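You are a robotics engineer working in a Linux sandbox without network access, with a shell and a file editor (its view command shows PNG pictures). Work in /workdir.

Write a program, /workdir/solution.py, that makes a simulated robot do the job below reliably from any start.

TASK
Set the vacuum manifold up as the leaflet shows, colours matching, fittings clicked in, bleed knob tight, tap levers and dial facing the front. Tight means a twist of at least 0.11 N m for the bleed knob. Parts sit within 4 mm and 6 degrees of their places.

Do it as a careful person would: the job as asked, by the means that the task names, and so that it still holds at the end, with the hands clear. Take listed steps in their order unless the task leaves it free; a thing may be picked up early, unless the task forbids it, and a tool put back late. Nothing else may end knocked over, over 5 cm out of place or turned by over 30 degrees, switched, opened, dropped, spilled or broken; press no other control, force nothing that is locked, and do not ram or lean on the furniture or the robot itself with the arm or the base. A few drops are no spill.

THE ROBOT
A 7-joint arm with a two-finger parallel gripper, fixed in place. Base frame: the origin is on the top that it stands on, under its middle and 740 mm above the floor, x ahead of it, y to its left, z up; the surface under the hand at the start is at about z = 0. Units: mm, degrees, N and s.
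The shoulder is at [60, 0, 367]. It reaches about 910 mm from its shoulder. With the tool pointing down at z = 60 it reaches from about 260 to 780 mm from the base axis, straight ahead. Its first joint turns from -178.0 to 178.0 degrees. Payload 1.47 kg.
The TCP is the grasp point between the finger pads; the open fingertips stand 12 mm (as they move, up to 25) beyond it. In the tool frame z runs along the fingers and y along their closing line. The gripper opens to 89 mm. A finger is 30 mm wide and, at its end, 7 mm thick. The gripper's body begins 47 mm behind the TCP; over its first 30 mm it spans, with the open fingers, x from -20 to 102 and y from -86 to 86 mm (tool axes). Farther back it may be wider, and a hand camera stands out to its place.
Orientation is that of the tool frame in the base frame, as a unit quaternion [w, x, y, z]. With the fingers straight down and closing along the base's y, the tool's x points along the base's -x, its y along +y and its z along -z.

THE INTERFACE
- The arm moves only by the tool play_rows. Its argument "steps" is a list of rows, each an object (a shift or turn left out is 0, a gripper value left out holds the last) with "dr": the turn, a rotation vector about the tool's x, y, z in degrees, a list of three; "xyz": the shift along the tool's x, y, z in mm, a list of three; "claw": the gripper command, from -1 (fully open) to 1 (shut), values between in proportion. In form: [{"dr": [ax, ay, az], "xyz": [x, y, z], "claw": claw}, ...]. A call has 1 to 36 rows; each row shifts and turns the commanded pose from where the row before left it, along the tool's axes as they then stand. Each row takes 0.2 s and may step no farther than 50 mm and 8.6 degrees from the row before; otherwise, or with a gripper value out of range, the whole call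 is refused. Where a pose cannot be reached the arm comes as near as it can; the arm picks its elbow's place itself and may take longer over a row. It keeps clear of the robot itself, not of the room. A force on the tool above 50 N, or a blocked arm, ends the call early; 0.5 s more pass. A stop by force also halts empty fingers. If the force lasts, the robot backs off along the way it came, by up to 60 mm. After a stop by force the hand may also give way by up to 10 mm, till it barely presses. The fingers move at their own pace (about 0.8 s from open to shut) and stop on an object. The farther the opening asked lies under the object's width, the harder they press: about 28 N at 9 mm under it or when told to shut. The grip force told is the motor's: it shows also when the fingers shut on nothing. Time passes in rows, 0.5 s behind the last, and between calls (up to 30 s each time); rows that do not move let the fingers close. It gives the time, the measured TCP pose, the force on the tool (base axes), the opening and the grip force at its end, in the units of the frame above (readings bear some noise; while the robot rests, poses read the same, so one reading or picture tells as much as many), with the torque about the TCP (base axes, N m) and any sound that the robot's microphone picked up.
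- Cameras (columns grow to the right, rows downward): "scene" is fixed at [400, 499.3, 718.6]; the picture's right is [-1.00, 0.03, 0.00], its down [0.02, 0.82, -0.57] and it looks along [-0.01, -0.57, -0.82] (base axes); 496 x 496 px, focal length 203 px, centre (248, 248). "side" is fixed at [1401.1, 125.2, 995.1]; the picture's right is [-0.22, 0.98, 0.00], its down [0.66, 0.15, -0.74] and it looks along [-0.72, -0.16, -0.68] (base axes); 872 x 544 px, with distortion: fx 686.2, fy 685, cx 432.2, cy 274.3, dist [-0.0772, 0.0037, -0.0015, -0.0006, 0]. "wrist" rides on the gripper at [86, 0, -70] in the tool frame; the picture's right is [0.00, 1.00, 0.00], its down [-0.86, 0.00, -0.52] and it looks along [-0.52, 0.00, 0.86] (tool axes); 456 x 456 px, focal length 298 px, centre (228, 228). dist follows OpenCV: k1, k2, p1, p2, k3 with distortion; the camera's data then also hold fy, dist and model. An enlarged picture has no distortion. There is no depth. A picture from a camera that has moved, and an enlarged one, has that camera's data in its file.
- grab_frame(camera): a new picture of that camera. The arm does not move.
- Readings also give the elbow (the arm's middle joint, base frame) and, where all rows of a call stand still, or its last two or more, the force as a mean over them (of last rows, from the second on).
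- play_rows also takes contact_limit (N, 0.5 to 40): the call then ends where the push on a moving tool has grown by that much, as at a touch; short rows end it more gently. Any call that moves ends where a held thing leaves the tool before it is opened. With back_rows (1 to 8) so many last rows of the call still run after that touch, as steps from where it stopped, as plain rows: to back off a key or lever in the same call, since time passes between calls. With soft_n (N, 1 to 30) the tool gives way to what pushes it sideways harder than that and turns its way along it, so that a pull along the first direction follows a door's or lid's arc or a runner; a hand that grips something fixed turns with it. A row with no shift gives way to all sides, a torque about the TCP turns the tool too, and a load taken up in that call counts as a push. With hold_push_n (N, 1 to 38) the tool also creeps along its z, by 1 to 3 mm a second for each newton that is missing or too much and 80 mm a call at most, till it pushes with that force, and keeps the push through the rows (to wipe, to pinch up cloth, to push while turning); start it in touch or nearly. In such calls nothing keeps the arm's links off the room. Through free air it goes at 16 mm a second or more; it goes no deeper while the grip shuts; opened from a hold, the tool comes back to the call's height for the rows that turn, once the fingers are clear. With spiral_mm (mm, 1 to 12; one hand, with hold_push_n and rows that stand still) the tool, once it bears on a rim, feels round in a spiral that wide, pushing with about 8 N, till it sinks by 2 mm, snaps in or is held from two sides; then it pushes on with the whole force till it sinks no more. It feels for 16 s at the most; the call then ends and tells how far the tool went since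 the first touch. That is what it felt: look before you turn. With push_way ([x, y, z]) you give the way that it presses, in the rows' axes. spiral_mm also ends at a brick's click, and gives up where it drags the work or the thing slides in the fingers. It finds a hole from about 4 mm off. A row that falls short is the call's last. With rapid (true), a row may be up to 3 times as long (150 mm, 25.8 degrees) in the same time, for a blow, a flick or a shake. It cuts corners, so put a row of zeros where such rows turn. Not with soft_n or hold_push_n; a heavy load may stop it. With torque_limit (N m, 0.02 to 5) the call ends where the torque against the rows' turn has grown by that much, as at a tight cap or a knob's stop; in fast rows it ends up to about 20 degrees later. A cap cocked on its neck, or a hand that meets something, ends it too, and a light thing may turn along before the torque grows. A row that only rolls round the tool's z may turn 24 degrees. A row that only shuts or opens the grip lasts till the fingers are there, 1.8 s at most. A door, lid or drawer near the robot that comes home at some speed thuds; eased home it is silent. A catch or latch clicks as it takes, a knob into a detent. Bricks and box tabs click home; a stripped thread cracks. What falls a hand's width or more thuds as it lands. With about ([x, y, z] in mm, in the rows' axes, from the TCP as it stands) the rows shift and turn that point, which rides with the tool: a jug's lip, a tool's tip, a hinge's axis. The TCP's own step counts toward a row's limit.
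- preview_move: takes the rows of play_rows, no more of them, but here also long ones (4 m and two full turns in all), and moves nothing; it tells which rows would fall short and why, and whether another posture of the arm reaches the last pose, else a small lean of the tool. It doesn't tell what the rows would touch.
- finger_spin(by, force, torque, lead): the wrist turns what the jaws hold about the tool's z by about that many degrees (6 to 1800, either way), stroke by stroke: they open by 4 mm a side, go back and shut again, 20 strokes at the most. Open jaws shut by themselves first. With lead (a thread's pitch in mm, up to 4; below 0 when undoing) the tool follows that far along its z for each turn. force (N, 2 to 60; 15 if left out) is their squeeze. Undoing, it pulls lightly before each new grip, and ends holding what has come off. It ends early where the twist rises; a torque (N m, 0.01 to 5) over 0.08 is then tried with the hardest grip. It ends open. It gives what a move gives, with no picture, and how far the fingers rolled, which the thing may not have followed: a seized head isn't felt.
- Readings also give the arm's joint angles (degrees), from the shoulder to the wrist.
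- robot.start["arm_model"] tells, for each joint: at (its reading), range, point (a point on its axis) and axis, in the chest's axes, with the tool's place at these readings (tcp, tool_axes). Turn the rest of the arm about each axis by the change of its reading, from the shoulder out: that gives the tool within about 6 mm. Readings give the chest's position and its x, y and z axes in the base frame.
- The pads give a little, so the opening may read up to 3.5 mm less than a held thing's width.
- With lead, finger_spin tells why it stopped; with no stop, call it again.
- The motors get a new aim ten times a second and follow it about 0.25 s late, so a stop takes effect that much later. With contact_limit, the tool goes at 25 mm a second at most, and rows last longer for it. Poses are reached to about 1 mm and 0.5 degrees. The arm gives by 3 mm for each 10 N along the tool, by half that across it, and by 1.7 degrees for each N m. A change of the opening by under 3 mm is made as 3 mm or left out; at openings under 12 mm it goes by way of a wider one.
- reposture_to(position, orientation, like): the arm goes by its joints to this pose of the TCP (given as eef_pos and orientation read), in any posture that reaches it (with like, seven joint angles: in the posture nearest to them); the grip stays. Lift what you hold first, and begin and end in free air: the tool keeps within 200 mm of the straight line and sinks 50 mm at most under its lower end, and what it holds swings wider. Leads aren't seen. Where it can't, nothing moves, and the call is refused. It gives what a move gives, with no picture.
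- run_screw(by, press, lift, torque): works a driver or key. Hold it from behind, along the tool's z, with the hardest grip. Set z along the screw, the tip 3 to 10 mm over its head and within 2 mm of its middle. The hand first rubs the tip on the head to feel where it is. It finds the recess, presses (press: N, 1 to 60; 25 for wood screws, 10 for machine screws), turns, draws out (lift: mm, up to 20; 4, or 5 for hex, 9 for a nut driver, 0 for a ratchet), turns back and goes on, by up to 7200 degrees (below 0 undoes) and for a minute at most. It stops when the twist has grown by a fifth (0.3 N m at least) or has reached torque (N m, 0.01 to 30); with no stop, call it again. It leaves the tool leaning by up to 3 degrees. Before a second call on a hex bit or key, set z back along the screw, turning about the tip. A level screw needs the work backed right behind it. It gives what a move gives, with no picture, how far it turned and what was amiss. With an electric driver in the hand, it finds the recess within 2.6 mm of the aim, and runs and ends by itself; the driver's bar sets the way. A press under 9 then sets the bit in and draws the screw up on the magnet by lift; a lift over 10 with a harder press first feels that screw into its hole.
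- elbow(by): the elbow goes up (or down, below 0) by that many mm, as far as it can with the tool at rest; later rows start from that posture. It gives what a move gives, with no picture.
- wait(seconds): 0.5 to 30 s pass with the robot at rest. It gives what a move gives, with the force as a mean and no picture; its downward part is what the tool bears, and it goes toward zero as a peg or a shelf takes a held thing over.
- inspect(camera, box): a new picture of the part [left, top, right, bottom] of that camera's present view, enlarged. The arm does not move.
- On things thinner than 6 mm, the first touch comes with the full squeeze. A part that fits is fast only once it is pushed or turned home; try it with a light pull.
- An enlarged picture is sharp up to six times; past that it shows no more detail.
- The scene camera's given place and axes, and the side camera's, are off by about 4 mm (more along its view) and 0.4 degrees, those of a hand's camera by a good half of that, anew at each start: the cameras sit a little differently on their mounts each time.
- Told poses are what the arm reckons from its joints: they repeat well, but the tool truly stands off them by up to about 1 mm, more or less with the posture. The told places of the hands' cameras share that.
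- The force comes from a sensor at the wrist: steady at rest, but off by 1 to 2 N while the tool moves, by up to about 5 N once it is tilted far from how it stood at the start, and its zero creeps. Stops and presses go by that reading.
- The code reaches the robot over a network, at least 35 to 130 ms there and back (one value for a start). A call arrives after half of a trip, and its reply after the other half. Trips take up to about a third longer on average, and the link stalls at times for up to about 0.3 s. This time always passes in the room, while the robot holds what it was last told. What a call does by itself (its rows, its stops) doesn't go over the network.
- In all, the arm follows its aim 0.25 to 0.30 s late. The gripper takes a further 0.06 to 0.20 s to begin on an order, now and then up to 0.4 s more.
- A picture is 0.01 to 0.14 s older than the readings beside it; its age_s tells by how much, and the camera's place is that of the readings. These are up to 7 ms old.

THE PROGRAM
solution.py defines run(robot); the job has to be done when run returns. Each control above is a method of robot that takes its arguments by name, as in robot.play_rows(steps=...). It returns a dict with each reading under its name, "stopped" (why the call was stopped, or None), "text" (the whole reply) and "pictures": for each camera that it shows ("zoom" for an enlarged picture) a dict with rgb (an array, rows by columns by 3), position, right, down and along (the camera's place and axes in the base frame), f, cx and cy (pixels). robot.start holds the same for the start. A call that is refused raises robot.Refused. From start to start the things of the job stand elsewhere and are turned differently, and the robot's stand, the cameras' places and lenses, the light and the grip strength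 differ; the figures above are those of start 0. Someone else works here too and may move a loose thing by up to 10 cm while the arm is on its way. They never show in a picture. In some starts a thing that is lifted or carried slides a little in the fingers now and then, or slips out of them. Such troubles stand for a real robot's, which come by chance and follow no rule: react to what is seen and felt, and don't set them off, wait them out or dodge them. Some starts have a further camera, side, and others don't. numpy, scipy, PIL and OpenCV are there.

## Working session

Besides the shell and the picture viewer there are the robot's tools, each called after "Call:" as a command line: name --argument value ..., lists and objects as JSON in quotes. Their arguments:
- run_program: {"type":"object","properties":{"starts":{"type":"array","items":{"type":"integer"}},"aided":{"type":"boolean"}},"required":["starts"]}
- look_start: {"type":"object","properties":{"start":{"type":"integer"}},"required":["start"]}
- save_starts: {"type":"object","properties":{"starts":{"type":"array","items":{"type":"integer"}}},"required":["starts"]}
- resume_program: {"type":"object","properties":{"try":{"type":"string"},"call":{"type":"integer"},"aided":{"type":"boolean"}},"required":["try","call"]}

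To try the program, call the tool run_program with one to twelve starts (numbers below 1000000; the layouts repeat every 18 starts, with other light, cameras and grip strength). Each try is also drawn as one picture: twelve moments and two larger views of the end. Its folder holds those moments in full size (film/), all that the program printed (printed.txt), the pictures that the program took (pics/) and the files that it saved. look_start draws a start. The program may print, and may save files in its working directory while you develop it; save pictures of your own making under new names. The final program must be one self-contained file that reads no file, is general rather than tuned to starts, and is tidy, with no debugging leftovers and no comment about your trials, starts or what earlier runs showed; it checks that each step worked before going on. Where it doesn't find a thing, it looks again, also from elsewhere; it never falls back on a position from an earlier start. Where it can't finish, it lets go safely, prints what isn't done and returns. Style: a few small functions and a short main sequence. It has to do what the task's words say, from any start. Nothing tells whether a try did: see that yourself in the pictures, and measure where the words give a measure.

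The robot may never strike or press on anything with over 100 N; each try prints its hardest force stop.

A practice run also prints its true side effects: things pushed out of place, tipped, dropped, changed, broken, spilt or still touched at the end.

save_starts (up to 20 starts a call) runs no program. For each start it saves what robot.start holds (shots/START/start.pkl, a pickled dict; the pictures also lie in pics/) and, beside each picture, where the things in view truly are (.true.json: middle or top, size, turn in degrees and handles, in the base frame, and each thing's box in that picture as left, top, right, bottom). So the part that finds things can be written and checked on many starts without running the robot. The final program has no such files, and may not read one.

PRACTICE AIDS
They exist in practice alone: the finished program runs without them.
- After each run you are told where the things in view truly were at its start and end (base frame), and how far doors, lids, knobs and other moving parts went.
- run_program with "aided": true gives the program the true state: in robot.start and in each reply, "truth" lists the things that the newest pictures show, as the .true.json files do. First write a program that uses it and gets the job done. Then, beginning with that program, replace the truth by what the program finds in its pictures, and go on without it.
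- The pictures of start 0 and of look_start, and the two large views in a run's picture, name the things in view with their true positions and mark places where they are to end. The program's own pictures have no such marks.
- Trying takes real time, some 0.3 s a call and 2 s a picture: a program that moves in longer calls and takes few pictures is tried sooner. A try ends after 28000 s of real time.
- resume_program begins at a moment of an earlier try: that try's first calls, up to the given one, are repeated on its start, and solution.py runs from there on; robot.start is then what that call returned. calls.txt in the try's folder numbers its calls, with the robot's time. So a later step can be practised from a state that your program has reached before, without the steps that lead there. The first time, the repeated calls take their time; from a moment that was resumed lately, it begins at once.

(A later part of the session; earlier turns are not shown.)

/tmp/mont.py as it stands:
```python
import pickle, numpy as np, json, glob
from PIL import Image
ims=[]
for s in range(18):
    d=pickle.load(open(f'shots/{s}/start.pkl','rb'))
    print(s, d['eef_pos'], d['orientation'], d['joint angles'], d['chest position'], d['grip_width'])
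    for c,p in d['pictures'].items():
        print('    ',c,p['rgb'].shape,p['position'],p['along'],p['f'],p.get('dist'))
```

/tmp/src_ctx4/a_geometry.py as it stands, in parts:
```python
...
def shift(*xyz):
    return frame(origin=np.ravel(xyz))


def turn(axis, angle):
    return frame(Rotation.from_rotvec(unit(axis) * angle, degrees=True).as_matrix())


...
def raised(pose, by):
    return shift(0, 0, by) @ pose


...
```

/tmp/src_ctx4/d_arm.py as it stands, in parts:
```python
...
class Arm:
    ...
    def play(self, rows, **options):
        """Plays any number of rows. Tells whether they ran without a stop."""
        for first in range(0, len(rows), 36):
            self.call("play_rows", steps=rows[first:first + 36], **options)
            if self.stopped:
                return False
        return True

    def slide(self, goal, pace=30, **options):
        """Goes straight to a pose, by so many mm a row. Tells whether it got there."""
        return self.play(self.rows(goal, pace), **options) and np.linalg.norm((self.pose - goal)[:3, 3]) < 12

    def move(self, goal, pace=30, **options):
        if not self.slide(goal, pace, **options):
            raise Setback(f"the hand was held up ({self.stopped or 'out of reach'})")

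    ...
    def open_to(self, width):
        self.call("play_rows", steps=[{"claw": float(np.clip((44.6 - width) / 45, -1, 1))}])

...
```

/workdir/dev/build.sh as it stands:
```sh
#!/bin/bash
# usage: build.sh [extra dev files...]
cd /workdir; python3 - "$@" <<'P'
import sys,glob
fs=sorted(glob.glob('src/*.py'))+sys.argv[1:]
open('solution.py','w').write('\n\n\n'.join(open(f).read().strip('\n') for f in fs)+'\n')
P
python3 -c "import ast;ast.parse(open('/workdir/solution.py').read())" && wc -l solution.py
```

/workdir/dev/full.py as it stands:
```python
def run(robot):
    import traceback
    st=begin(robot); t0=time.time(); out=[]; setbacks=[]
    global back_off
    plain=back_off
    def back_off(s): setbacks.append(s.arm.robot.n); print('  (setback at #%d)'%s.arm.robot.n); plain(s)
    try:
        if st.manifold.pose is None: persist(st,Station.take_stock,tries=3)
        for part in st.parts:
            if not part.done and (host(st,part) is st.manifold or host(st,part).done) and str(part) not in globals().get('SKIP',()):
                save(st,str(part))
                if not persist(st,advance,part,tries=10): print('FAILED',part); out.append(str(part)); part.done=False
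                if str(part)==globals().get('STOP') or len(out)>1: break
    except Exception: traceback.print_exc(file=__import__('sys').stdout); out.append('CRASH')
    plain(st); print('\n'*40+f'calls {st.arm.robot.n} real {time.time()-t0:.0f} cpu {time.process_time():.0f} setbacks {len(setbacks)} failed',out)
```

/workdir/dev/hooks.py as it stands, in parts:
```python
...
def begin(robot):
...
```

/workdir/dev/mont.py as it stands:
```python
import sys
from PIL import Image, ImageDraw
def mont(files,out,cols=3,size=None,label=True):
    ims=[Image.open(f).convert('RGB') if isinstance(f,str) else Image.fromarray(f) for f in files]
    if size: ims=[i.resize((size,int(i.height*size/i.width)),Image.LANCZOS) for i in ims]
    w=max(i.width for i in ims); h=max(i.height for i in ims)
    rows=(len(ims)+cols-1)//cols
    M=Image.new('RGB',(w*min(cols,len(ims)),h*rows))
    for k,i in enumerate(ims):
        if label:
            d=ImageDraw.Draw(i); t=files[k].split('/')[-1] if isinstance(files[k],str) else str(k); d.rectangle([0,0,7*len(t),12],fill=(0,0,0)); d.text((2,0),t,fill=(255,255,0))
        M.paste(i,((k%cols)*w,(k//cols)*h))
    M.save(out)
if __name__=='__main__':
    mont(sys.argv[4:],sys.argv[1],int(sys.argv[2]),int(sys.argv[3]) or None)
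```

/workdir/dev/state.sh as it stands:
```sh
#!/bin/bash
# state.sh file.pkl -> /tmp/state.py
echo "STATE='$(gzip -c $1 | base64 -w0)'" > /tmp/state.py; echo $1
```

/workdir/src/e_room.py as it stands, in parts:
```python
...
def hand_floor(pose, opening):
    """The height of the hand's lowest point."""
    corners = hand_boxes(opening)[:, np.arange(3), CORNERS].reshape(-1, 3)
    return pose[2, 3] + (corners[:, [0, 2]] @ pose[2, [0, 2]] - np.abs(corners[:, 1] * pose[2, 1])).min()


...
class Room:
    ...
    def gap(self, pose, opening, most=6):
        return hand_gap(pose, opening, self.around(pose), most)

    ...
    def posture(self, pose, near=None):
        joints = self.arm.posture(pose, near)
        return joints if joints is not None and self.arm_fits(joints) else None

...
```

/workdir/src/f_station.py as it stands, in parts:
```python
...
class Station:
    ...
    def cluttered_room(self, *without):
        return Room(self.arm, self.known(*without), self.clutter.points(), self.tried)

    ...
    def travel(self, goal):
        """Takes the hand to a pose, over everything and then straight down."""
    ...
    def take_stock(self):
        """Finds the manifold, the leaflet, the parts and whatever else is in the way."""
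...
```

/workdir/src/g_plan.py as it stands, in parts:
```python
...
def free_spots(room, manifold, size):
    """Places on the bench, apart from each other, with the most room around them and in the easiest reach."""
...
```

```bash
cd /workdir; cat src/c_vision.py
```

```text
# ---------------------------------------------------------------- pictures

def ramp(value, low, high):
    return np.clip((value - low) / (high - low), 0, 1)


def chroma(rgb):
    return np.log((rgb[..., [0, 2]] + 6) / (rgb[..., [1]] + 6))


def bench_tint(rgb):
    """The chroma of the pale green bench, against which all other colours are judged."""
    pixels = rgb.reshape(-1, 3).astype(np.float32)
    tints = chroma(pixels[pixels[:, 1] > 90])
    greenness = -tints.sum(1)
    likely = tints[(greenness > 0.14) & (greenness < 0.45) & (np.abs(tints).max(1) < 0.35)]
    return np.median(likely, axis=0) if len(likely) > 0.05 * len(pixels) else None


def levelled(rgb, tint):
    """The picture with its brightness scaled so that the bench is at 170."""
    rgb = rgb.astype(np.float32)
    bench = rgb[..., 1][(np.abs(chroma(rgb) - tint).max(-1) < 0.05) & (rgb[..., 1] > 60)]
    return rgb * (np.clip(170 / np.median(bench), 0.7, 1.6) if bench.size > 0.01 * rgb.size else 1)


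def surround(light, scale):
    """The brightness with every dark spot filled in that is under 50 mm long, given the pixels per mm."""
    small = cv2.resize(light, None, fx=0.5 / scale, fy=0.5 / scale, interpolation=cv2.INTER_AREA)
    filled = []
    for angle in range(0, 180, 10):
        end = np.round(12 * turn(Z, angle)[:2, 0]).astype(int)
        line = cv2.line(np.zeros((25, 25), np.uint8), (12 - end).tolist(), (12 + end).tolist(), 1)
        filled.append(cv2.erode(cv2.dilate(small, line | line[::-1, ::-1]), line | line[::-1, ::-1]))
    return cv2.resize(cv2.erode(np.min(filled, axis=0), np.ones((3, 3))), light.shape[::-1])


def paint_maps(rgb, tint, scale):
    """For each paint, how well each pixel matches it, from 0 to 1."""
    smooth = cv2.GaussianBlur(rgb, (0, 0), 0.7)
    a, b = np.moveaxis(chroma(smooth) - np.float32(tint), -1, 0)
    light = smooth.max(-1) / 170
    lit = ramp(light, 0.15, 0.25)
    maps = {"red": ramp(a, 0.35, 0.6) * ramp(b, -0.55, -0.35) * lit,
            "yellow": ramp(-b, 0.12, 0.35) * ramp(a, 0.02, 0.14) * ramp(a + 0.6 * b, 0.45, 0.25) * lit,
            "green": ramp(-a, 0.12, 0.28) * ramp(b, 0.1, 0) * lit,
            "blue": ramp(b, 0.17, 0.3) * lit}
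    plain = 1 - np.maximum.reduce(list(maps.values()))
    grey = plain * ramp(a, 0.05, 0.11)
    maps.update(metal=grey * ramp(light, 0.3, 0.45), white=grey * ramp(light, 0.6, 0.9),
                black=plain * ramp(light, 0.66, 0.48), hole=ramp(light, 1.25, 0.5),
                spot=plain * ramp(light / (surround(light, scale) + 0.01), 0.95, 0.8) * ramp(a, 0.02, 0.07),
                dark=np.maximum(grey, plain * ramp(light, 0.4, 0.3)) * np.clip(-5 * np.log(light + 0.1), 0, 5),
                clear=plain, bench=plain * ramp(a, 0.11, 0.05) * ramp(light, 0.2, 0.3))
    return dict(maps, sheet=1 - maps["bench"])


def lookup(image, pixels):
    pixels = np.float32(pixels)
    return cv2.remap(image, pixels[..., 0], pixels[..., 1], cv2.INTER_LINEAR, borderMode=cv2.BORDER_REPLICATE)


def disc(width):
    return cv2.getStructuringElement(cv2.MORPH_ELLIPSE, (int(width) | 1,) * 2)


def fill(image, outline, value):
    cv2.fillConvexPoly(image, np.int32(np.round(np.clip(outline, -5000, 5000) * 16)), value, shift=4)


class View:
    """A picture of the wrist camera, with the place it was taken from."""

    def __init__(self, rgb, f, centre, tool, lens, opening, tint):
        self.rgb, self.f, self.centre = rgb, f, np.asarray(centre) - 0.5
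        self.tool, self.opening, self.size = tool, opening, rgb.shape[:2]
        self.set_lens(lens)
        self.colour_blind = False
        self.paints = paint_maps(rgb, tint, max(0.5, f / self.eye[2]))
        self.fingers = np.zeros(self.size, np.uint8)
        for xs, ys, zs in hand_boxes(opening)[:4]:
            for side in (1, -1):
                corners = block("any", xs + (-1, 1), side * (ys + (0, 1)), zs + (0, 1)).rings.reshape(-1, 3)
                fill(self.fingers, cv2.convexHull(np.float32(self.project(apply(tool, corners)))), 1)

    def set_lens(self, lens):
        self.pose = self.tool @ lens
        self.eye = self.pose[:3, 3]

    def project(self, points):
        local = (points - self.eye) @ self.pose[:3, :3]
        return self.centre + self.f * local[..., :2] / np.maximum(local[..., 2:], 5)

    def rays(self, pixels):
        flat = (np.asarray(pixels, float) - self.centre) / self.f
        return flat @ self.pose[:3, :2].T + self.pose[:3, 2]

    def at_height(self, pixels, z):
        rays = self.rays(pixels)
        return self.eye + rays * (z - self.eye[2]) / np.minimum(rays[..., 2:], -0.05)

    def scale(self, point):
        """Pixels per mm at a point."""
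        return self.f / max((point - self.eye) @ self.pose[:3, 2], 5)

    def shows(self, points, margin=2):
        pixels = self.project(points)
        inside = ((pixels > margin) & (pixels < np.array(self.size[::-1]) - margin - 1)).all(-1)
        u, v = np.where(inside[:, None], pixels, 0).round().astype(int).T
        between_fingers = np.abs((points - self.tool[:3, 3]) @ self.tool[:3, 1]) < self.opening / 2 + 2
        return inside & ((self.fingers[v, u] == 0) | between_fingers)


def draw(thing, view):
    """The thing's solids as seen: (paint, outline in the picture, the same in space), the farthest first."""
    drawn = []
    for solid in SHAPES[thing.kind]:
        if solid.paint != "glass":
            points = apply(thing.pose, solid.rings.reshape(-1, 3))
            pixels = view.project(points)
            hull = cv2.convexHull(np.float32(pixels), returnPoints=False)[:, 0]
            order = (solid.layer, -np.linalg.norm(points.mean(0) - view.eye))
            drawn.append((order, thing.paint(solid.paint), pixels[hull], points[hull]))
    return [item[1:] for item in sorted(drawn, key=lambda item: item[0])]


def silhouettes(things, view):
    mask = np.zeros(view.size, np.uint8)
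    for thing in things:
        for _, outline, _ in draw(thing, view):
            fill(mask, outline, 1)
    return mask


def likeness(thing, view):
    """How well the picture bears out the thing at its pose, from 0 to 1, and what share of the thing it shows."""
    drawn = draw(thing, view)
    shown = view.shows(np.concatenate([points for _, _, points in drawn])).mean()
    if shown < 0.3:
        return 0, 0
    rim = max(2, int(2.5 * view.scale(thing.pose[:3, 3])))
    pixels = np.concatenate([outline for _, outline, _ in drawn])
    low = np.maximum(pixels.min(0).astype(int) - rim - 1, 0)
    high = np.minimum(pixels.max(0).astype(int) + rim + 2, view.size[::-1])
    crop = np.s_[low[1]:high[1], low[0]:high[0]]
    paints = ["", *dict.fromkeys(paint for paint, _, _ in drawn)]
    labels = np.zeros((high - low)[::-1], np.uint8)
    for paint, outline, _ in drawn:
        fill(labels, outline - low, paints.index(paint))
    clear = (view.fingers[crop] == 0) | (np.linalg.norm(thing.middle() - view.tool[:3, 3]) < 45)
    scores, weights = [], []
    for index, paint in enumerate(paints):
        area = (labels == index) & clear
        if paint in ("", "any", "clear", "shiny", "hole") or area.sum() < 12:
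            continue
        score = np.minimum(view.paints[paint][crop][area], 1).mean()
        if paint == thing.paint(SIGNS.get(thing.kind, [""])[0]):
            around = (cv2.dilate(np.uint8(area), np.ones((2 * rim + 1,) * 2)) > 0) & ~area & clear
            around &= ~np.isin(paints, ("any", "clear"))[labels]
            score -= 0.7 * view.paints[paint][crop][around].sum() / max(around.sum(), 1)
        scores.append(max(score, 0.05))
        weights.append(area.sum() ** 0.25)
    return (np.exp(np.average(np.log(scores), weights=weights)), shown) if scores else (0, 0)


def ranked(scored):
    return sorted(scored, key=lambda item: -item[0])


def likeness_in(thing, views):
    """The likeness in paints and edges over several pictures, where those that agree count the most."""
    scores, shares = np.reshape([likeness(thing, view) for view in views], (-1, 2)).T.astype(float)
    for index in np.flatnonzero(scores):
        scores[index] = np.sqrt(scores[index] * edge_support(thing, views[index]))
    return np.sqrt(scores ** 2 @ shares / max(shares.sum(), 0.8))


def outline_samples(thing, view):
    """Points on the thing's visible paint borders: in space, in the picture, outward normals, paints within."""
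    drawn = draw(thing, view)
    labels = np.zeros(view.size, np.float32)
    for index, (_, outline, _) in enumerate(drawn):
        fill(labels, outline, index + 1)
    paints = np.array([""] + [paint for paint, _, _ in drawn])
    for index, (paint, outline, points) in enumerate(drawn):
        sides = np.roll(outline, -1, 0) - outline
        lengths = np.linalg.norm(sides, axis=1)
        ends = np.r_[0, np.cumsum(lengths)]
        if paint == "any" or ends[-1] < 10:
            continue
        at = np.arange(1, ends[-1], max(2.5, ends[-1] / 110))
        side = np.searchsorted(ends, at) - 1
        share = ((at - ends[side]) / lengths[side])[:, None]
        spots = points[side] * (1 - share) + np.roll(points, -1, 0)[side] * share
        pixels = view.project(spots)
        normals = unit(sides[side][:, ::-1] * (1, -1))
        normals *= np.sign(((pixels - outline.mean(0)) * normals).sum(1))[:, None]
        within, beyond = (labels[tuple(np.clip(pixels + k * normals, 0, np.array(view.size[::-1]) - 1)
                                       .round().astype(int).T[::-1])].astype(int) for k in (-2, 2))
        keep = (within == index + 1) & (paints[beyond] != paint) & (beyond <= index) & view.shows(spots, 4)
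        keep &= (paint != "clear") | (beyond > 0)
        if keep.any():
            yield spots[keep], pixels[keep], normals[keep], paint


def find_edges(thing, view, reach):
    """Points of the thing, and for each the plane through the camera in which its edge is seen, with a weight."""
    if not view.shows(thing.cloud()[::20]).any():
        return np.zeros((0, 7))
    scale = view.scale(thing.middle())
    steps = np.arange(-int(reach * scale) - 7, int(reach * scale) + 7.1, 0.5)
    found = [np.zeros((0, 7))]
    for spots, pixels, normals, paint in outline_samples(thing, view):
        line = pixels[:, None] + steps[:, None] * normals[:, None]
        drop = (np.full(line.shape[:2], 0.3) if paint == "shiny" else
                -gaussian_filter1d(lookup(view.paints[paint], line), 4, axis=1, order=1) * 10)
        colours = lookup(view.rgb, line)
        if view.colour_blind:
            drop, colours = np.maximum(drop, 0.35), 26 * np.sqrt(colours)
        slope = np.linalg.norm(gaussian_filter1d(colours, 1.6, axis=1, order=1), axis=2)
        nearness = np.exp(-0.5 * (steps / (reach * scale + 1.5)) ** 2)
        peaks = (slope >= np.roll(slope, 1, 1)) & (slope >= np.roll(slope, -1, 1))
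        merit = peaks * np.maximum(drop, 0) * np.sqrt(slope) * nearness
        rows, best = np.arange(len(line)), merit[:, 1:-1].argmax(1) + 1
        before, top, after = (slope[rows, best + k] for k in (-1, 0, 1))
        offset = steps[best] + 0.25 * np.clip((after - before) / (2 * top - before - after + 1e-6), -1, 1)
        edge = pixels + offset[:, None] * normals
        planes = unit(np.cross(view.rays(edge), view.rays(edge + normals[:, ::-1] * (1, -1))))
        weight = ramp(drop[rows, best], 0.1, 0.5) * ramp(top, 1, 4) * (np.abs(offset) < reach * scale + 2.5)
        found.append(np.c_[spots, planes, weight])
    return np.concatenate(found)


def edge_support(thing, view, tolerance=0.7):
    """The share of the thing's outlines that has an edge of the picture on it."""
    edges = find_edges(thing, view, 0.8)
    gaps = ((edges[:, :3] - view.eye) * edges[:, 3:6]).sum(1) / (tolerance + 0.7 / view.scale(thing.middle()))
    return np.minimum(2 * edges[:, 6], 1) @ np.exp(-0.5 * gaps ** 2) / (len(edges) + 1)


ON_BENCH = (10, 10, 0.05, 0.02, 0.02, 15)


def fit(thing, views, leeway=ON_BENCH, axes=np.eye(3), reaches=(5, 3, 1.5, 0.8), lens=None, lens_leeway=(1,) * 6):
    """The thing, moved till its edges match the pictures; leeway is how far it may be off along and about axes.

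    With a lens (the camera's pose on the hand), that is fitted too, turning about the fingertips, and changed in place.
    """
    pivot, start = frame(axes, thing.middle()), thing.pose
    first_lens, tips = None if lens is None else lens.copy(), apply(inv(CAMERA), (0, 0, 5))
    leeway = np.r_[leeway, lens_leeway]
    change = np.zeros(12)
    for reach in reaches:
        rows = []
        for view in views:
            edges = find_edges(thing, view, reach)
            spots, planes, weight = edges[:, :3], edges[:, 3:6], edges[:, 6]
            noise = 0.05 + 0.4 / view.scale(thing.middle())
            slopes = [np.c_[planes @ at[:3, :3], np.radians(np.cross(spots - at[:3, 3], planes) @ at[:3, :3])]
                      for at in (pivot, view.pose @ shift(tips))]
            rows.append(np.c_[slopes[0], -slopes[1] * (lens is not None), ((spots - view.eye) * planes).sum(1),
                              np.full(len(edges), noise), weight * min(1, 60 / (weight.sum() + 1))])
        rows = np.concatenate(rows)
        slopes, (gaps, noise, weight) = rows[:, :12], rows[:, 12:].T
        step = np.zeros(12)
        for spread in (reach, reach / 2, reach / 4, reach / 8):
            trust = weight / noise ** 2 / (1 + ((gaps + slopes @ step) / (noise + spread / 2)) ** 2) ** 2
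            step = -np.linalg.solve((slopes.T * trust) @ slopes + np.diag(leeway ** -2.0),
                                    (slopes.T * trust) @ gaps + change / leeway ** 2)
        change += step
        thing = thing.at(pivot @ twist(change[:6]) @ inv(pivot) @ start)
        if lens is not None:
            lens[:] = first_lens @ about(tips, twist(change[6:]))
            for view in views:
                view.set_lens(lens)
    return thing


def fit_in_hand(thing, view):
    """The held thing as the picture shows it: where it was taken, unless it has clearly slid or turned on the pads."""
    view.colour_blind = True
    pads, options = view.tool @ shift(0, 0, 13), []
    firm = fit(thing, [view], (0.1, 0.05, 0.1, 0.05, 0.05, 0.05), pads[:3, :3], (1.5, 0.8))
    for angle, aside in itertools.product(range(-18, 19, 6), (-4, 0, 4)):
        slid = thing.at(shift(aside * view.pose[:3, 1]) @ pads @ turn(Y, angle) @ inv(pads) @ thing.pose)
        slid = fit(slid, [view], (1, 0.05, 1, 0.3, 2, 0.5), pads[:3, :3], (3, 1.5, 0.8))
        change = untwist(inv(pads) @ slid.pose @ inv(thing.pose) @ pads) / (5, 5, 5, 10, 10, 10)
        options.append((edge_support(slid, view, 0.25) - 0.02 * change @ change, slid))
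    merit, slid = ranked(options)[0]
    return slid if merit > 1.1 * edge_support(firm, view, 0.25) + 0.02 else thing


def patches(thing, view, known):
    """Middle and long direction, in the picture, of each patch that could be the thing's telltale one."""
    paint, _, (least, most), _ = SIGNS[thing.kind]
    mask = np.uint8((view.paints[thing.paint(paint)] > 0.5) & (known == 0) & (view.fingers == 0))
    scale = view.f / view.eye[2]
    if paint == "spot":
        mask = np.uint8(cv2.blur(np.float32(mask), (int(22 * scale) + 1,) * 2) > 0.3)
    elif paint == "white":
        mask = cv2.morphologyEx(cv2.medianBlur(mask, 5), cv2.MORPH_OPEN, disc(4 * scale))
    elif thing.kind == "tap":
        mask = cv2.morphologyEx(mask, cv2.MORPH_CLOSE, disc(10 * scale))
    for contour in cv2.findContours(mask, cv2.RETR_EXTERNAL, cv2.CHAIN_APPROX_NONE)[0]:
        if len(contour) > 11:
            flat = np.float32(view.at_height(contour[:, 0], 20)[:, :2])
            moments = cv2.moments(cv2.convexHull(flat))
            if least < moments["m00"] < most:
                middle = np.array([moments["m10"] / moments["m00"], moments["m01"] / moments["m00"], 20])
                yield view.project(middle), heading((moments["mu20"] - moments["mu02"], 2 * moments["mu11"])) / 2


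def guesses(thing, view, known):
    """Poses in which the thing would account for a patch in the picture."""
    _, sign, _, rests = SIGNS[thing.kind]
    for pixel, direction in patches(thing, view, known):
        for rest in rests:
            upright = rest[2, 2] > 0.99
            if thing.kind in ("vial", "knob") and upright:
                count = 1
            elif thing.kind in ("lid", "gauge", "knob") or (thing.kind == "tap" and upright):
                count = 60 if thing.kind == "lid" else 18
            else:
                count = 2
            spot = view.at_height(pixel, apply(rest, sign)[2])
            turned = [turn(Z, direction + k * 360 / count) @ rest for k in range(count)]
            yield [shift(spot - apply(pose, sign)) @ pose for pose in turned]


def resting_fit(thing, views, reaches=(5, 3, 1.5, 0.8)):
    """Fits a thing that rests somewhere; one that lies on its side may also have rolled, or be propped up."""
    if thing.pose[2, 2] > 0.99:
        return fit(thing, views, reaches=reaches)
    axes = turn(Z, heading(thing.pose[:3, 2]))[:3, :3]
    roll = 15 if thing.kind == "tap" else 0.02
    if len(views) > 1:
        propped = fit(thing, views, (10, 10, 3, roll, 6, 15), axes, reaches)
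        if abs(propped.pose[2, 2] - thing.pose[2, 2]) > 0.07:
            thing = thing.at(raised(propped.pose, -propped.cloud()[:, 2].min() - 0.5))
    return fit(thing, views, (10, 10, 0.05, roll, 0.05, 15), axes, reaches)


def alike(thing, other):
    change = untwist(inv(thing.pose) @ other.pose)
    return np.abs(change / (4, 4, 4, 15, 15, 360 if thing.kind in ROUND else 15)).max() < 1


def sightings(thing, views, others, allowed=lambda thing: True):
    """The likeliest poses of the thing in the pictures, apart from the other things, as (likeness, thing)."""
    found = []
    for view in views:
        for poses in guesses(thing, view, silhouettes(others, view)):
            options = [thing.at(pose) for pose in poses]
            if allowed(options[0]):
                for _, option in ranked((likeness(option, view)[0], option) for option in options)[:2]:
                    option = resting_fit(option, [view], (5, 2.5))
                    found.append((likeness_in(option, [view]), option))
    distinct = []
    for score, option in ranked(found):
        if score > 0.3 and not any(alike(option, other) for other in distinct):
            distinct.append(option)
    fitted = [resting_fit(option, views) for option in distinct[:10]]
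    return ranked((likeness_in(option, views), option) for option in fitted)
```

```bash
cd /workdir; dev/state.sh runs/029_start10/state_0391_knob.pkl; dev/build.sh dev/hooks.py /tmp/state.py dev/full.py
```

```text
runs/029_start10/state_0391_knob.pkl
1789 solution.py
```

Call:
resume_program --try "029_start10" --call 391

```text
start 10: the program ran to its end; ended at 2960 s after 1693 calls; force stops 0; side effects: none; picture: runs/035_start10/film.png
truly, at the start (base frame, mm): vial carrier middle [95.0, 314.0, 38.0], turned 86.0 degrees; manifold lid middle [209.0, 236.0, 22.0], turned 90.0 degrees; red vial middle [377.0, 379.0, 30.0], turned -71.0 degrees; yellow vial middle [624.0, 375.0, 30.0], turned -143.0 degrees; green vial middle [511.0, 389.0, 30.0], turned -71.0 degrees; blue vial middle [618.0, -4.0, 30.0], turned -177.0 degrees; red tap middle [650.0, 311.0, 28.0], turned 0.0 degrees; red cartridge middle [557.0, 112.0, 9.0], turned 107.0 degrees; yellow tap middle [650.0, 259.0, 28.0], turned 0.0 degrees; yellow cartridge middle [697.0, 376.0, 9.0], turned -157.0 degrees; green tap middle [650.0, 207.0, 28.0], turned 0.0 degrees; green cartridge middle [690.0, 127.0, 9.0], turned 120.0 degrees; blue tap middle [650.0, 155.0, 28.0], turned 0.0 degrees; blue cartridge middle [440.0, 381.0, 9.0], turned 156.0 degrees; brass hose nipple middle [518.0, 345.0, 8.0], turned 149.0 degrees; small dial gauge middle [647.0, 93.0, 11.0], turned 68.0 degrees
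truly, at the end (base frame, mm): vial carrier middle [399.0, 281.0, 55.0], turned 179.0 degrees; manifold lid middle [399.0, 279.0, 99.0], turned 0.0 degrees; red vial middle [479.0, 280.0, 51.0], turned 68.0 degrees; yellow vial middle [436.0, 281.0, 51.0], turned 157.0 degrees; green vial middle [363.0, 282.0, 51.0], turned -33.0 degrees; blue vial middle [319.0, 282.0, 51.0], turned -110.0 degrees; red tap middle [318.0, 275.0, 130.0], turned -2.0 degrees; red cartridge middle [319.0, 279.0, 175.0], turned -65.0 degrees; yellow tap middle [363.0, 274.0, 130.0], turned 0.0 degrees; yellow cartridge middle [362.0, 279.0, 176.0], turned -23.0 degrees; green tap middle [435.0, 274.0, 130.0], turned 1.0 degrees; green cartridge middle [434.0, 279.0, 175.0], turned -2.0 degrees; blue tap middle [479.0, 273.0, 130.0], turned 0.0 degrees; blue cartridge middle [476.0, 278.0, 175.0], turned 23.0 degrees; brass hose nipple middle [334.0, 217.0, 45.0], turned -59.0 degrees; small dial gauge middle [400.0, 216.0, 53.0], turned 180.0 degrees
1. 0. 0.] lik 0.75 2
yellow cartridge #1749 DETOUR slants 8 8 w 17.4 31.4 lik 0.91 at [302.  97.   9.]
    hover lik 0.87 shown 1.00
    held 0.33 SLID [-2.2 -0.3 -2.7] 0.54
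  host lid [ 0.1 -0.2 -0. ] lik 0.74 2
yellow cartridge #1789 direct slants 60 30 w 17.4 31.4 lik 0.87 at [ 139. -247.    9.]
    hover lik 0.92 shown 1.00
    held 0.45 SLID [-1.7  1.4 -9.5] 0.57
    held 0.57 
    down [0.1 0.5 7.4] F [0.  0.9 1.8] w 16.8 row 5: touch
      press 8 -0.5
      press 13 -1.7
      press 18 -4.0
      press 24 -4.3
      press 10 6.1
      press 20 4.8
      press 28 3.1
      press 34 1.2
    seen [ 0.2  0.9  2.8  2.1 -4.2 -0. ] lik 0.62 2
  host lid [-0.8 -0.2  0.1] lik 0.71 2
green cartridge #1858 direct slants 46 45 w 17.4 31.4 lik 0.86 at [ 297. -152.    9.]
    hover lik 0.91 shown 0.75
    held 0.39 
    down [ 0.5 -0.1  7.2] F [0.2 0.6 2. ] w 17.6 row 4: touch
      press 8 -1.2
      press 13 -3.7
      press 18 -8.3
    seen [ 2.   0.5  1.6 -0.5 -1.7  0. ] lik 0.71 2
  host lid [1.1 0.4 0. ] lik 0.68 2
blue cartridge #1913 direct slants 31 60 w 17.4 31.4 lik 0.87 at [45. 99.  9.]
    hover lik 0.41 shown 1.00
    held 0.23 SLID [ -8.7  -6.4 -10.7] 0.43
Trying again: the blue cartridge has slid too far in the fingers.
  (setback at #1931)
    held 0.41 SLID [6.6 6.2 9.2] 0.73
  host lid [-0.7 -0.2 -0.1] lik 0.66 2
blue cartridge #1966 DETOUR slants 10 10 w 17.4 31.4 lik 0.87 at [47. 97.  9.]
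    hover lik 0.82 shown 1.00
    held 0.30 SLID [-3.3  4.8 -2.6] 0.40
  host lid [ 0.6 -0.2  0.1] lik 0.69 2
blue cartridge #2005 direct slants 60 30 w 17.4 31.4 lik 0.85 at [ 213. -280.    9.]
    hover lik 0.91 shown 1.00
    held 0.42 SLID [-4.8  1.9 -4.4] 0.54
    held 0.51 
    down [ 0.2 -0.3  7.4] F [-0.2  0.7  1. ] w 16.8 row 4: touch
      press 8 -0.1
      press 13 -0.2
      press 18 -0.2
    down [-1.2  0.7  7.5] F [-0.1  0.5  1. ] w 16.8 row 4: touch
      press 8 0.0
      press 13 0.0
      press 18 -0.2
    held 0.51 
    down [-0.9 -1.6  7.7] F [0.  0.8 0.7] w 16.8 row 4: touch
      press 8 -0.2
      press 13 -0.3
      press 18 -0.4
    down [1.  1.1 7.8] F [0.1 0.6 0.7] w 16.8 row 5: touch
      press 8 0.0
      press 13 -0.3
      press 18 -0.5
    down [-2.1  0.   7.4] F [-0.2  0.4  0.9] w 16.8 row 4: touch
      press 8 -0.8
      press 13 -2.1
      press 18 -3.8
      press 24 -8.1
    seen [ 1.4  0.2 -0.6  0.4 -4.  -0. ] lik 0.68 2








































calls 2084 real 2455 cpu 159 setbacks 8 failed ['gauge']
```

```bash
cd /workdir; grep -v '^$' runs/035_start10/printed.txt | head -190 | cut -c1-220
```

```text
  host manifold [ 0.1 -0.2 -0.1] lik 0.77 2
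knob #408 direct slants 0 0 w 27.6 41.6 lik 0.85 at [ 113. -149.   14.]
    hover lik 0.68 shown 1.00
    held 0.31 
    down [-11.3   0.4   7.1] F [0.7 0.5 0.2] w 27.6 row 4: touch
    down [0.6 1.6 8.8] F [-0.5  1.7 -0.3] w 27.1 row 3: touch
    down [-0.1  1.7  7.6] F [1.4 0.8 0.8] w 27.1 row 3: touch
    down [-0.2  1.9  7.6] F [0.8 0.8 0.8] w 27.1 row 5: touch
    down [-0.2  1.6  7.5] F [0.7 0.8 0.9] w 27.1 row 2: touch
    held 0.27 SLID [2.3 1.3 5.3] 0.39
    held 0.33 SLID [-4.2  3.5 -5.9] 0.42
    held 0.32 
    down [-0.  -1.6  3.2] F [-0.3  0.2  0.6] w 27.1 row 6: touch
    down [-1.8 -1.8  2.8] F [0.3 0.3 0.4] w 27.1 row 2: touch
    tight after 47  F [0.4 0.7 0. ] w 41.2 fingers rolled: 2.0 | strokes: 2 | stopped: the twist at the wrist rose to the torque asked for
    seen [ 0.6 -1.4  0.9 -0.2  2.4 -0. ] lik 0.62 2
  host manifold [-0.1 -0.4 -0.1] lik 0.78 2
nipple #593 DETOUR slants 8 8 w 16 30 lik 0.87 at [118.  66.   8.]
    hover lik 0.85 shown 1.00
    held 0.30 SLID [-2.9  3.6  8.4] 0.46
  host manifold [-0.1 -0.2  0.1] lik 0.79 2
nipple #634 direct slants 52 38 w 9 23 lik 0.84 at [ 195. -280.    8.]
    hover lik 0.89 shown 1.00
    held 0.43 SLID [-2.4  3.1 -3.8] 0.55
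    held 0.52 SLID [ 1.5 -1.7  4.6] 0.65
    held 0.58 
    down [ 0.1 -0.2  0.8] F [0.2 0.6 0.5] w 9.2 row 7: touch
      press 10 1.4
      press 20 1.2
      press 28 0.2
    seen [ 1.6  0.1 -0.8 -0.   0.1 -0. ] lik 0.72 2
  host manifold [-0.1  0.3  0. ] lik 0.59 2
gauge #704 DETOUR slants 0 0 w 40 54 lik 0.82 at [ 248. -187.   11.]
    hover lik 0.72 shown 1.00
    held 0.27 SLID [ 0.1 -4.   4.1] 0.42
  host manifold [ 0.3 -0.2 -0.1] lik 0.61 2
gauge #748 direct slants 52 38 w 40 54 lik 0.85 at [ 239. -280.   11.]
    hover lik 0.79 shown 1.00
    held 0.35 
    down [ 0.4 -0.6  2.1] F [0.7 0.3 0.7] w 39.6 row 7: touch
    seen [-0.7  2.2 -0.   2.5  1.  46.8] lik 0.47 2
    turned [ 0.1 -0.  -0.2] F [0.2 0.4 0.2] w 22.1 
      press 10 -0.1
      press 20 -1.3
    seen [ 2.5  2.4  0.3  1.8 -4.2 74.6] lik 0.35 2
Trying again: the gauge is not seen in its hole.
  (setback at #812)
  host manifold [-0.1  0.2  0.1] lik 0.54 2
    seen [ 2.2  1.8  0.8  2.6 -3.9 75.8] lik 0.35 2
Trying again: the gauge is nowhere to be seen.
  (setback at #902)
  host manifold [-1.1 -0.2 -0.1] lik 0.49 2
    seen [  0.3   3.3   0.9   3.6  -4.8 116.9] lik 0.32 2
Trying again: the gauge is nowhere to be seen.
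  (setback at #994)
  host manifold [-1.6 -0.   0.1] lik 0.50 2
    seen [  0.5   2.8   1.9   4.7   4.  -59.1] lik 0.32 2
Trying again: the gauge is nowhere to be seen.
  (setback at #1086)
  host manifold [-3.7 -0.2 -0. ] lik 0.49 2
    seen [  3.2   1.    3.2   3.3  -6.3 125. ] lik 0.32 2
Trying again: the gauge is nowhere to be seen.
  (setback at #1170)
  host manifold [ 0.1  0.2 -0. ] lik 0.50 2
    seen [  2.7   1.4   2.9   4.4  -5.7 122.6] lik 0.31 2
Trying again: the gauge is nowhere to be seen.
  (setback at #1254)
FAILED gauge
  host lid [ 5.3 -2.  -0.7] lik 0.97 2
red tap #1277 direct slants 0 0 w 22 36 lik 0.83 at [256.  32.  27.]
    hover lik 0.85 shown 1.00
    held 0.45 
    down [0.5 0.6 3.4] F [0.3 1.1 0.3] w 22.3 row 5: touch
    down [-0.2 -1.   3.3] F [0.8 0.9 1.1] w 22.3 row 3: touch
      press 10 3.6
      press 20 2.9
      press 28 2.3
    seen [-0.4  1.3  2.1  0.8  1.6 -1.9] lik 0.55 2
  host lid [-0.9  0.   0.2] lik 0.93 2
yellow tap #1339 direct slants 0 0 w 22 36 lik 0.85 at [256. -20.  27.]
    hover lik 0.87 shown 1.00
    held 0.45 
    down [ 0.2 -0.6  2.7] F [-0.2  1.3  0.3] w 22.1 row 6: touch
    down [ 0.  -1.   2.7] F [0.3 1.3 0.5] w 22.1 row 2: touch
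      press 10 3.3
      press 20 3.0
      press 28 1.8
    seen [ 0.3 -1.5  1.6 -0.5  2.2  0.7] lik 0.59 2
  host lid [ 0.3  0.1 -0.1] lik 0.93 2
green tap #1400 direct slants 0 0 w 22 36 lik 0.84 at [257. -72.  27.]
    hover lik 0.83 shown 1.00
    held 0.39 
    down [0.9 0.3 1.8] F [ 0.5  1.3 -0.1] w 22.3 row 6: touch
      press 10 2.4
      press 20 2.3
      press 28 1.1
    seen [-0.1 -1.3  0.7 -0.6  3.4  0.5] lik 0.62 2
  host lid [-0.   0.   0.2] lik 0.91 2
blue tap #1458 direct slants 0 0 w 22 36 lik 0.83 at [ 257. -123.   27.]
    hover lik 0.90 shown 1.00
    held 0.35 
    down [-0.1  0.2  1.8] F [-0.1  1.4  0.5] w 22.1 row 6: touch
      press 10 2.0
      press 20 0.7
    seen [ 1.5  0.3  0.7 -1.   1.2 -4.4] lik 0.60 2
  host lid [0.1 1.  0.2] lik 0.87 2
red cartridge #1519 direct slants 60 30 w 17.4 31.4 lik 0.91 at [ 165. -168.    9.]
    hover lik 0.93 shown 1.00
    held 0.47 SLID [ -2.    1.  -10.5] 0.57
    held 0.58 
    down [0.4 0.4 8. ] F [0.1 1.4 1.5] w 18.0 row 4: touch
      press 8 -1.0
      press 13 -1.1
      press 18 -3.3
      press 24 -4.4
      press 10 6.3
      press 20 5.4
      press 28 4.2
      press 34 3.4
      press 38 2.4
      press 38 2.1
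      press 10 6.4
      press 20 5.8
      press 28 4.5
      press 34 4.4
      press 38 3.8
      press 38 3.8
      press 10 6.5
      press 20 5.8
      press 28 4.6
      press 34 4.2
      press 38 3.8
      press 38 3.4
      press 10 6.6
      press 20 5.6
      press 28 4.4
      press 34 3.3
      press 38 2.3
      press 38 0.4
    seen [-5.9  5.3  4.3  4.   4.5 -0. ] lik 0.15 2
Trying again: the red cartridge is not seen in its hole.
  (setback at #1605)
  host lid [-0.6 -1.9 -0. ] lik 0.88 2
    seen [-7.8  4.9  4.   3.2  6.1 -0. ] lik 0.14 2
red cartridge #1644 direct slants 52 38 w 17.4 31.4 lik 0.88 at [-81.  76.   9.]
    hover lik 0.92 shown 1.00
    held 0.42 SLID [-3.1  3.2 -3.1] 0.53
    held 0.49 
    down [ 0.5  0.  10. ] F [-0.2  1.2  1. ] w 17.2 row 3: touch
      press 8 -0.5
      press 13 -1.0
      press 18 -1.4
    down [-0.2  0.7  9.8] F [-0.2  1.5  0.7] w 17.2 row 3: touch
      press 8 -0.2
      press 13 -0.7
      press 18 -0.8
    held 0.45 
    down [ 0.7 -1.   9.1] F [-0.4  1.1  0.7] w 17.2 row 4: touch
      press 8 -0.2
      press 13 -0.3
      press 18 -0.3
    down [1.1 1.8 9.2] F [-0.1  0.9  0.7] w 17.2 row 3: touch
      press 8 -0.3
      press 13 -0.3
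      press 18 -0.5
    down [-1.4  0.   9.1] F [-0.1  1.4  1.7] w 16.8 row 4: touch
      press 8 -1.4
      press 13 -2.2
      press 18 -2.7
      press 24 -5.0
      press 10 6.5
      press 20 6.1
      press 28 1.3
    seen [ 1.3 -2.2  1.1 -2.6 -0.7  0. ] lik 0.63 2
  host lid [1. 0. 0.] lik 0.75 2
yellow cartridge #1749 DETOUR slants 8 8 w 17.4 31.4 lik 0.91 at [302.  97.   9.]
    hover lik 0.87 shown 1.00
    held 0.33 SLID [-2.2 -0.3 -2.7] 0.54
  host lid [ 0.1 -0.2 -0. ] lik 0.74 2
yellow cartridge #1789 direct slants 60 30 w 17.4 31.4 lik 0.87 at [ 139. -247.    9.]
    hover lik 0.92 shown 1.00
    held 0.45 SLID [-1.7  1.4 -9.5] 0.57
    held 0.57 
    down [0.1 0.5 7.4] F [0.  0.9 1.8] w 16.8 row 5: touch
      press 8 -0.5
      press 13 -1.7
      press 18 -4.0
      press 24 -4.3
      press 10 6.1
      press 20 4.8
```

View /workdir/runs/035_start10/film.png

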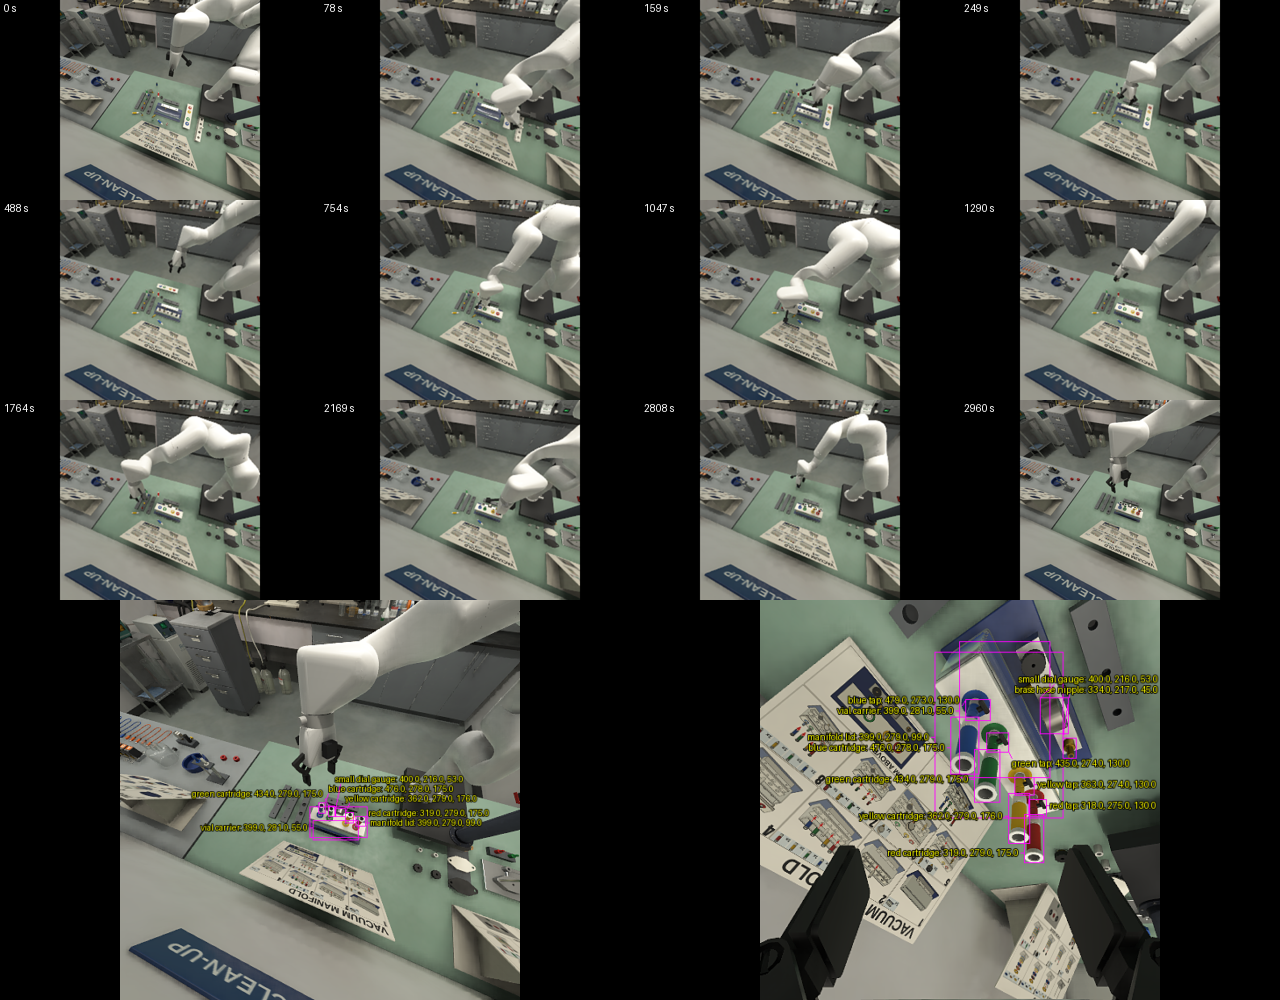

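```bash
cd /workdir; for d in runs/029*; do tail -1 $d/printed.txt; stat -c '%y %n' $d/printed.txt; ls -t --full-time $d | tail -1; done; ls runs/035_start10 | grep -i gauge; tail -3 runs/035_start10/calls.txt; awk '{print $3}' runs/035_start10/calls.txt | sort | uniq -c | sort -rn | head; head -20 runs/035_start10/calls.txt
```

```text
calls 425 real 545 cpu 86 failed []
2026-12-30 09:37:42.209710650 +0000 runs/029_start10/printed.txt
-rw-r--r-- 1 agent agent  1126362 1970-01-01 00:00:00.000000000 +0000 film.png
calls 345 real 445 cpu 66 failed []
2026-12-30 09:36:02.320356299 +0000 runs/029_start15/printed.txt
-rw-r--r-- 1 agent agent  1151961 1970-01-01 00:00:00.000000000 +0000 film.png
calls 2085 real 1849 cpu 392 failed ['lid']
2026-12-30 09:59:26.433044054 +0000 runs/029_start17/printed.txt
-rw-r--r-- 1 agent agent  1097902 1970-01-01 00:00:00.000000000 +0000 film.png
calls 897 real 1130 cpu 183 failed ['red vial']
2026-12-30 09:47:26.739242033 +0000 runs/029_start9/printed.txt
-rw-r--r-- 1 agent agent  1101615 1970-01-01 00:00:00.000000000 +0000 film.png
k0708_hover_gauge.pkl
k0720_held_gauge.pkl
k0756_hover_gauge.pkl
k0767_held_gauge.pkl
k0783_seen_gauge.pkl
k0812_seen_gauge.pkl
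k0837_seen_gauge.pkl
k0929_seen_gauge.pkl
k1021_seen_gauge.pkl
k1113_seen_gauge.pkl
k1197_seen_gauge.pkl
state_0684_gauge.pkl
state_0767_gauge_over.pkl
v016_gauge_hover.jpg
v017_gauge_held.jpg
v018_gauge_hover.jpg
v019_gauge_held.jpg
v020_gauge_seen.jpg
v021_gauge_seen.jpg
v022_gauge_seen.jpg
v023_gauge_seen.jpg
v024_gauge_seen.jpg
v025_gauge_seen.jpg
v026_gauge_seen.jpg
v027_gauge_seen.jpg
v028_gauge_seen.jpg
v029_gauge_seen.jpg
v030_gauge_seen.jpg
v031_gauge_seen.jpg
v032_gauge_seen.jpg
v033_gauge_seen.jpg
2082 2957.7 s inspect
2083 2959.2 s play_rows
2084 2960.0 s play_rows
   2084 s
1 0.8 s play_rows
2 2.5 s reposture_to
3 4.2 s reposture_to
4 5.9 s reposture_to
5 6.0 s inspect
6 6.0 s inspect
7 6.1 s inspect
8 6.1 s inspect
9 8.5 s reposture_to
10 8.5 s inspect
11 10.3 s reposture_to
12 12.1 s reposture_to
13 13.8 s reposture_to
14 13.8 s inspect
15 15.4 s reposture_to
16 16.8 s reposture_to
17 16.9 s inspect
18 18.6 s reposture_to
19 20.1 s reposture_to
20 21.7 s reposture_to
```

```bash
cd /workdir; rm -f /tmp/m.png; R=runs/035_start10; python3 dev/mont.py /tmp/m.png 3 450 $R/v018* $R/v019* $R/v020* $R/v021* $R/v022* $R/v023*
```

```text
(no output)
```

View /tmp/m.png

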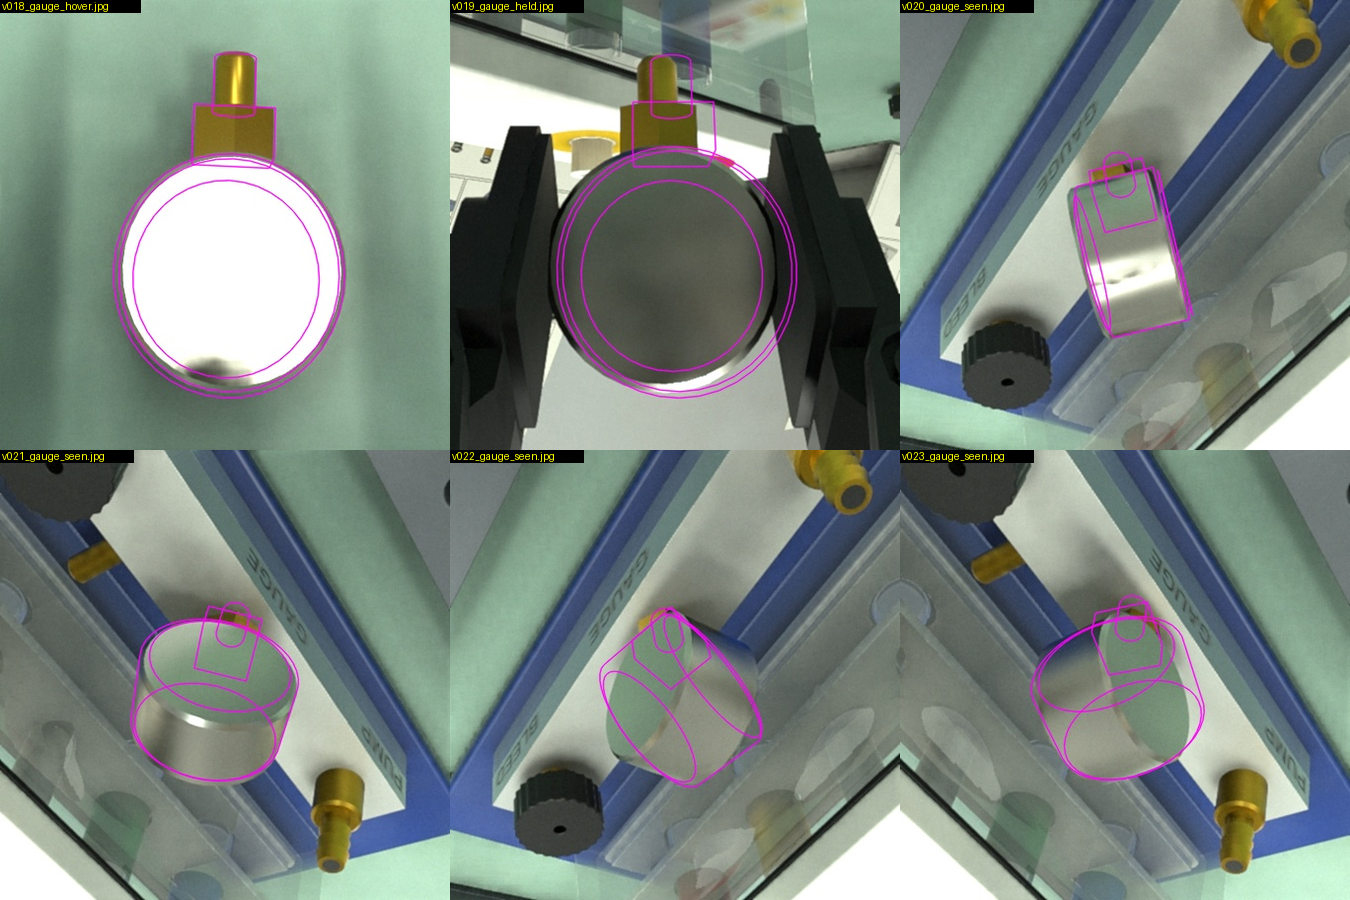

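```bash
cd /workdir; cat > dev/give.py <<'P'
def run(robot):
    st=begin(robot); arm=st.arm; st.take_stock(); data=[]
    room=st.cluttered_room()
    spots=list(itertools.islice(free_spots(room,st.manifold,75),8)); spots=spots[::3]
    arm.open_to(0)
    for spot in spots:
        for tilt,yaw in ((0,0),(0,100),(45,0),(45,90),(45,180),(45,270),(30,130)):
            pose=shift(spot)@turn(Z,yaw)@turn(Y,180+tilt)@shift(0,0,-24)
            pose=raised(pose,-hand_floor(pose,0))
            if room.posture(pose) is None or room.gap(raised(pose,3),0,12)<12: continue
            try:
                st.travel(raised(pose,110)); arm.move(raised(pose,8),15,contact_limit=10); arm.slide(raised(pose,-5),2,contact_limit=3)
                seq=[]
                R=arm.pose[:3,:3].copy()
                for d in ((0,0,0),(0,0,-3),(0,0,-3),(2,0,0),(-2,0,0),(0,2,0),(0,-2,0),(0,0,3),(0,0,3)):
                    arm.play([{'xyz':(R.T@d).tolist()},{},{},{},{}])
                    seq.append((d,arm.pose.copy(),arm.joints.copy(),arm.force.copy(),arm.moment.copy(),arm.stopped))
                    if arm.stopped or np.abs(arm.force).max()>38: break
                data.append((tilt,yaw,seq)); arm.move(raised(arm.pose,60))
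            except Setback as e: print(e)
    pickle.dump((data,robot.start['arm_model']),open('give.pkl','wb')); print('\n'*40,len(data))
P
dev/build.sh dev/hooks.py dev/give.py
```

```text
1792 solution.py
```

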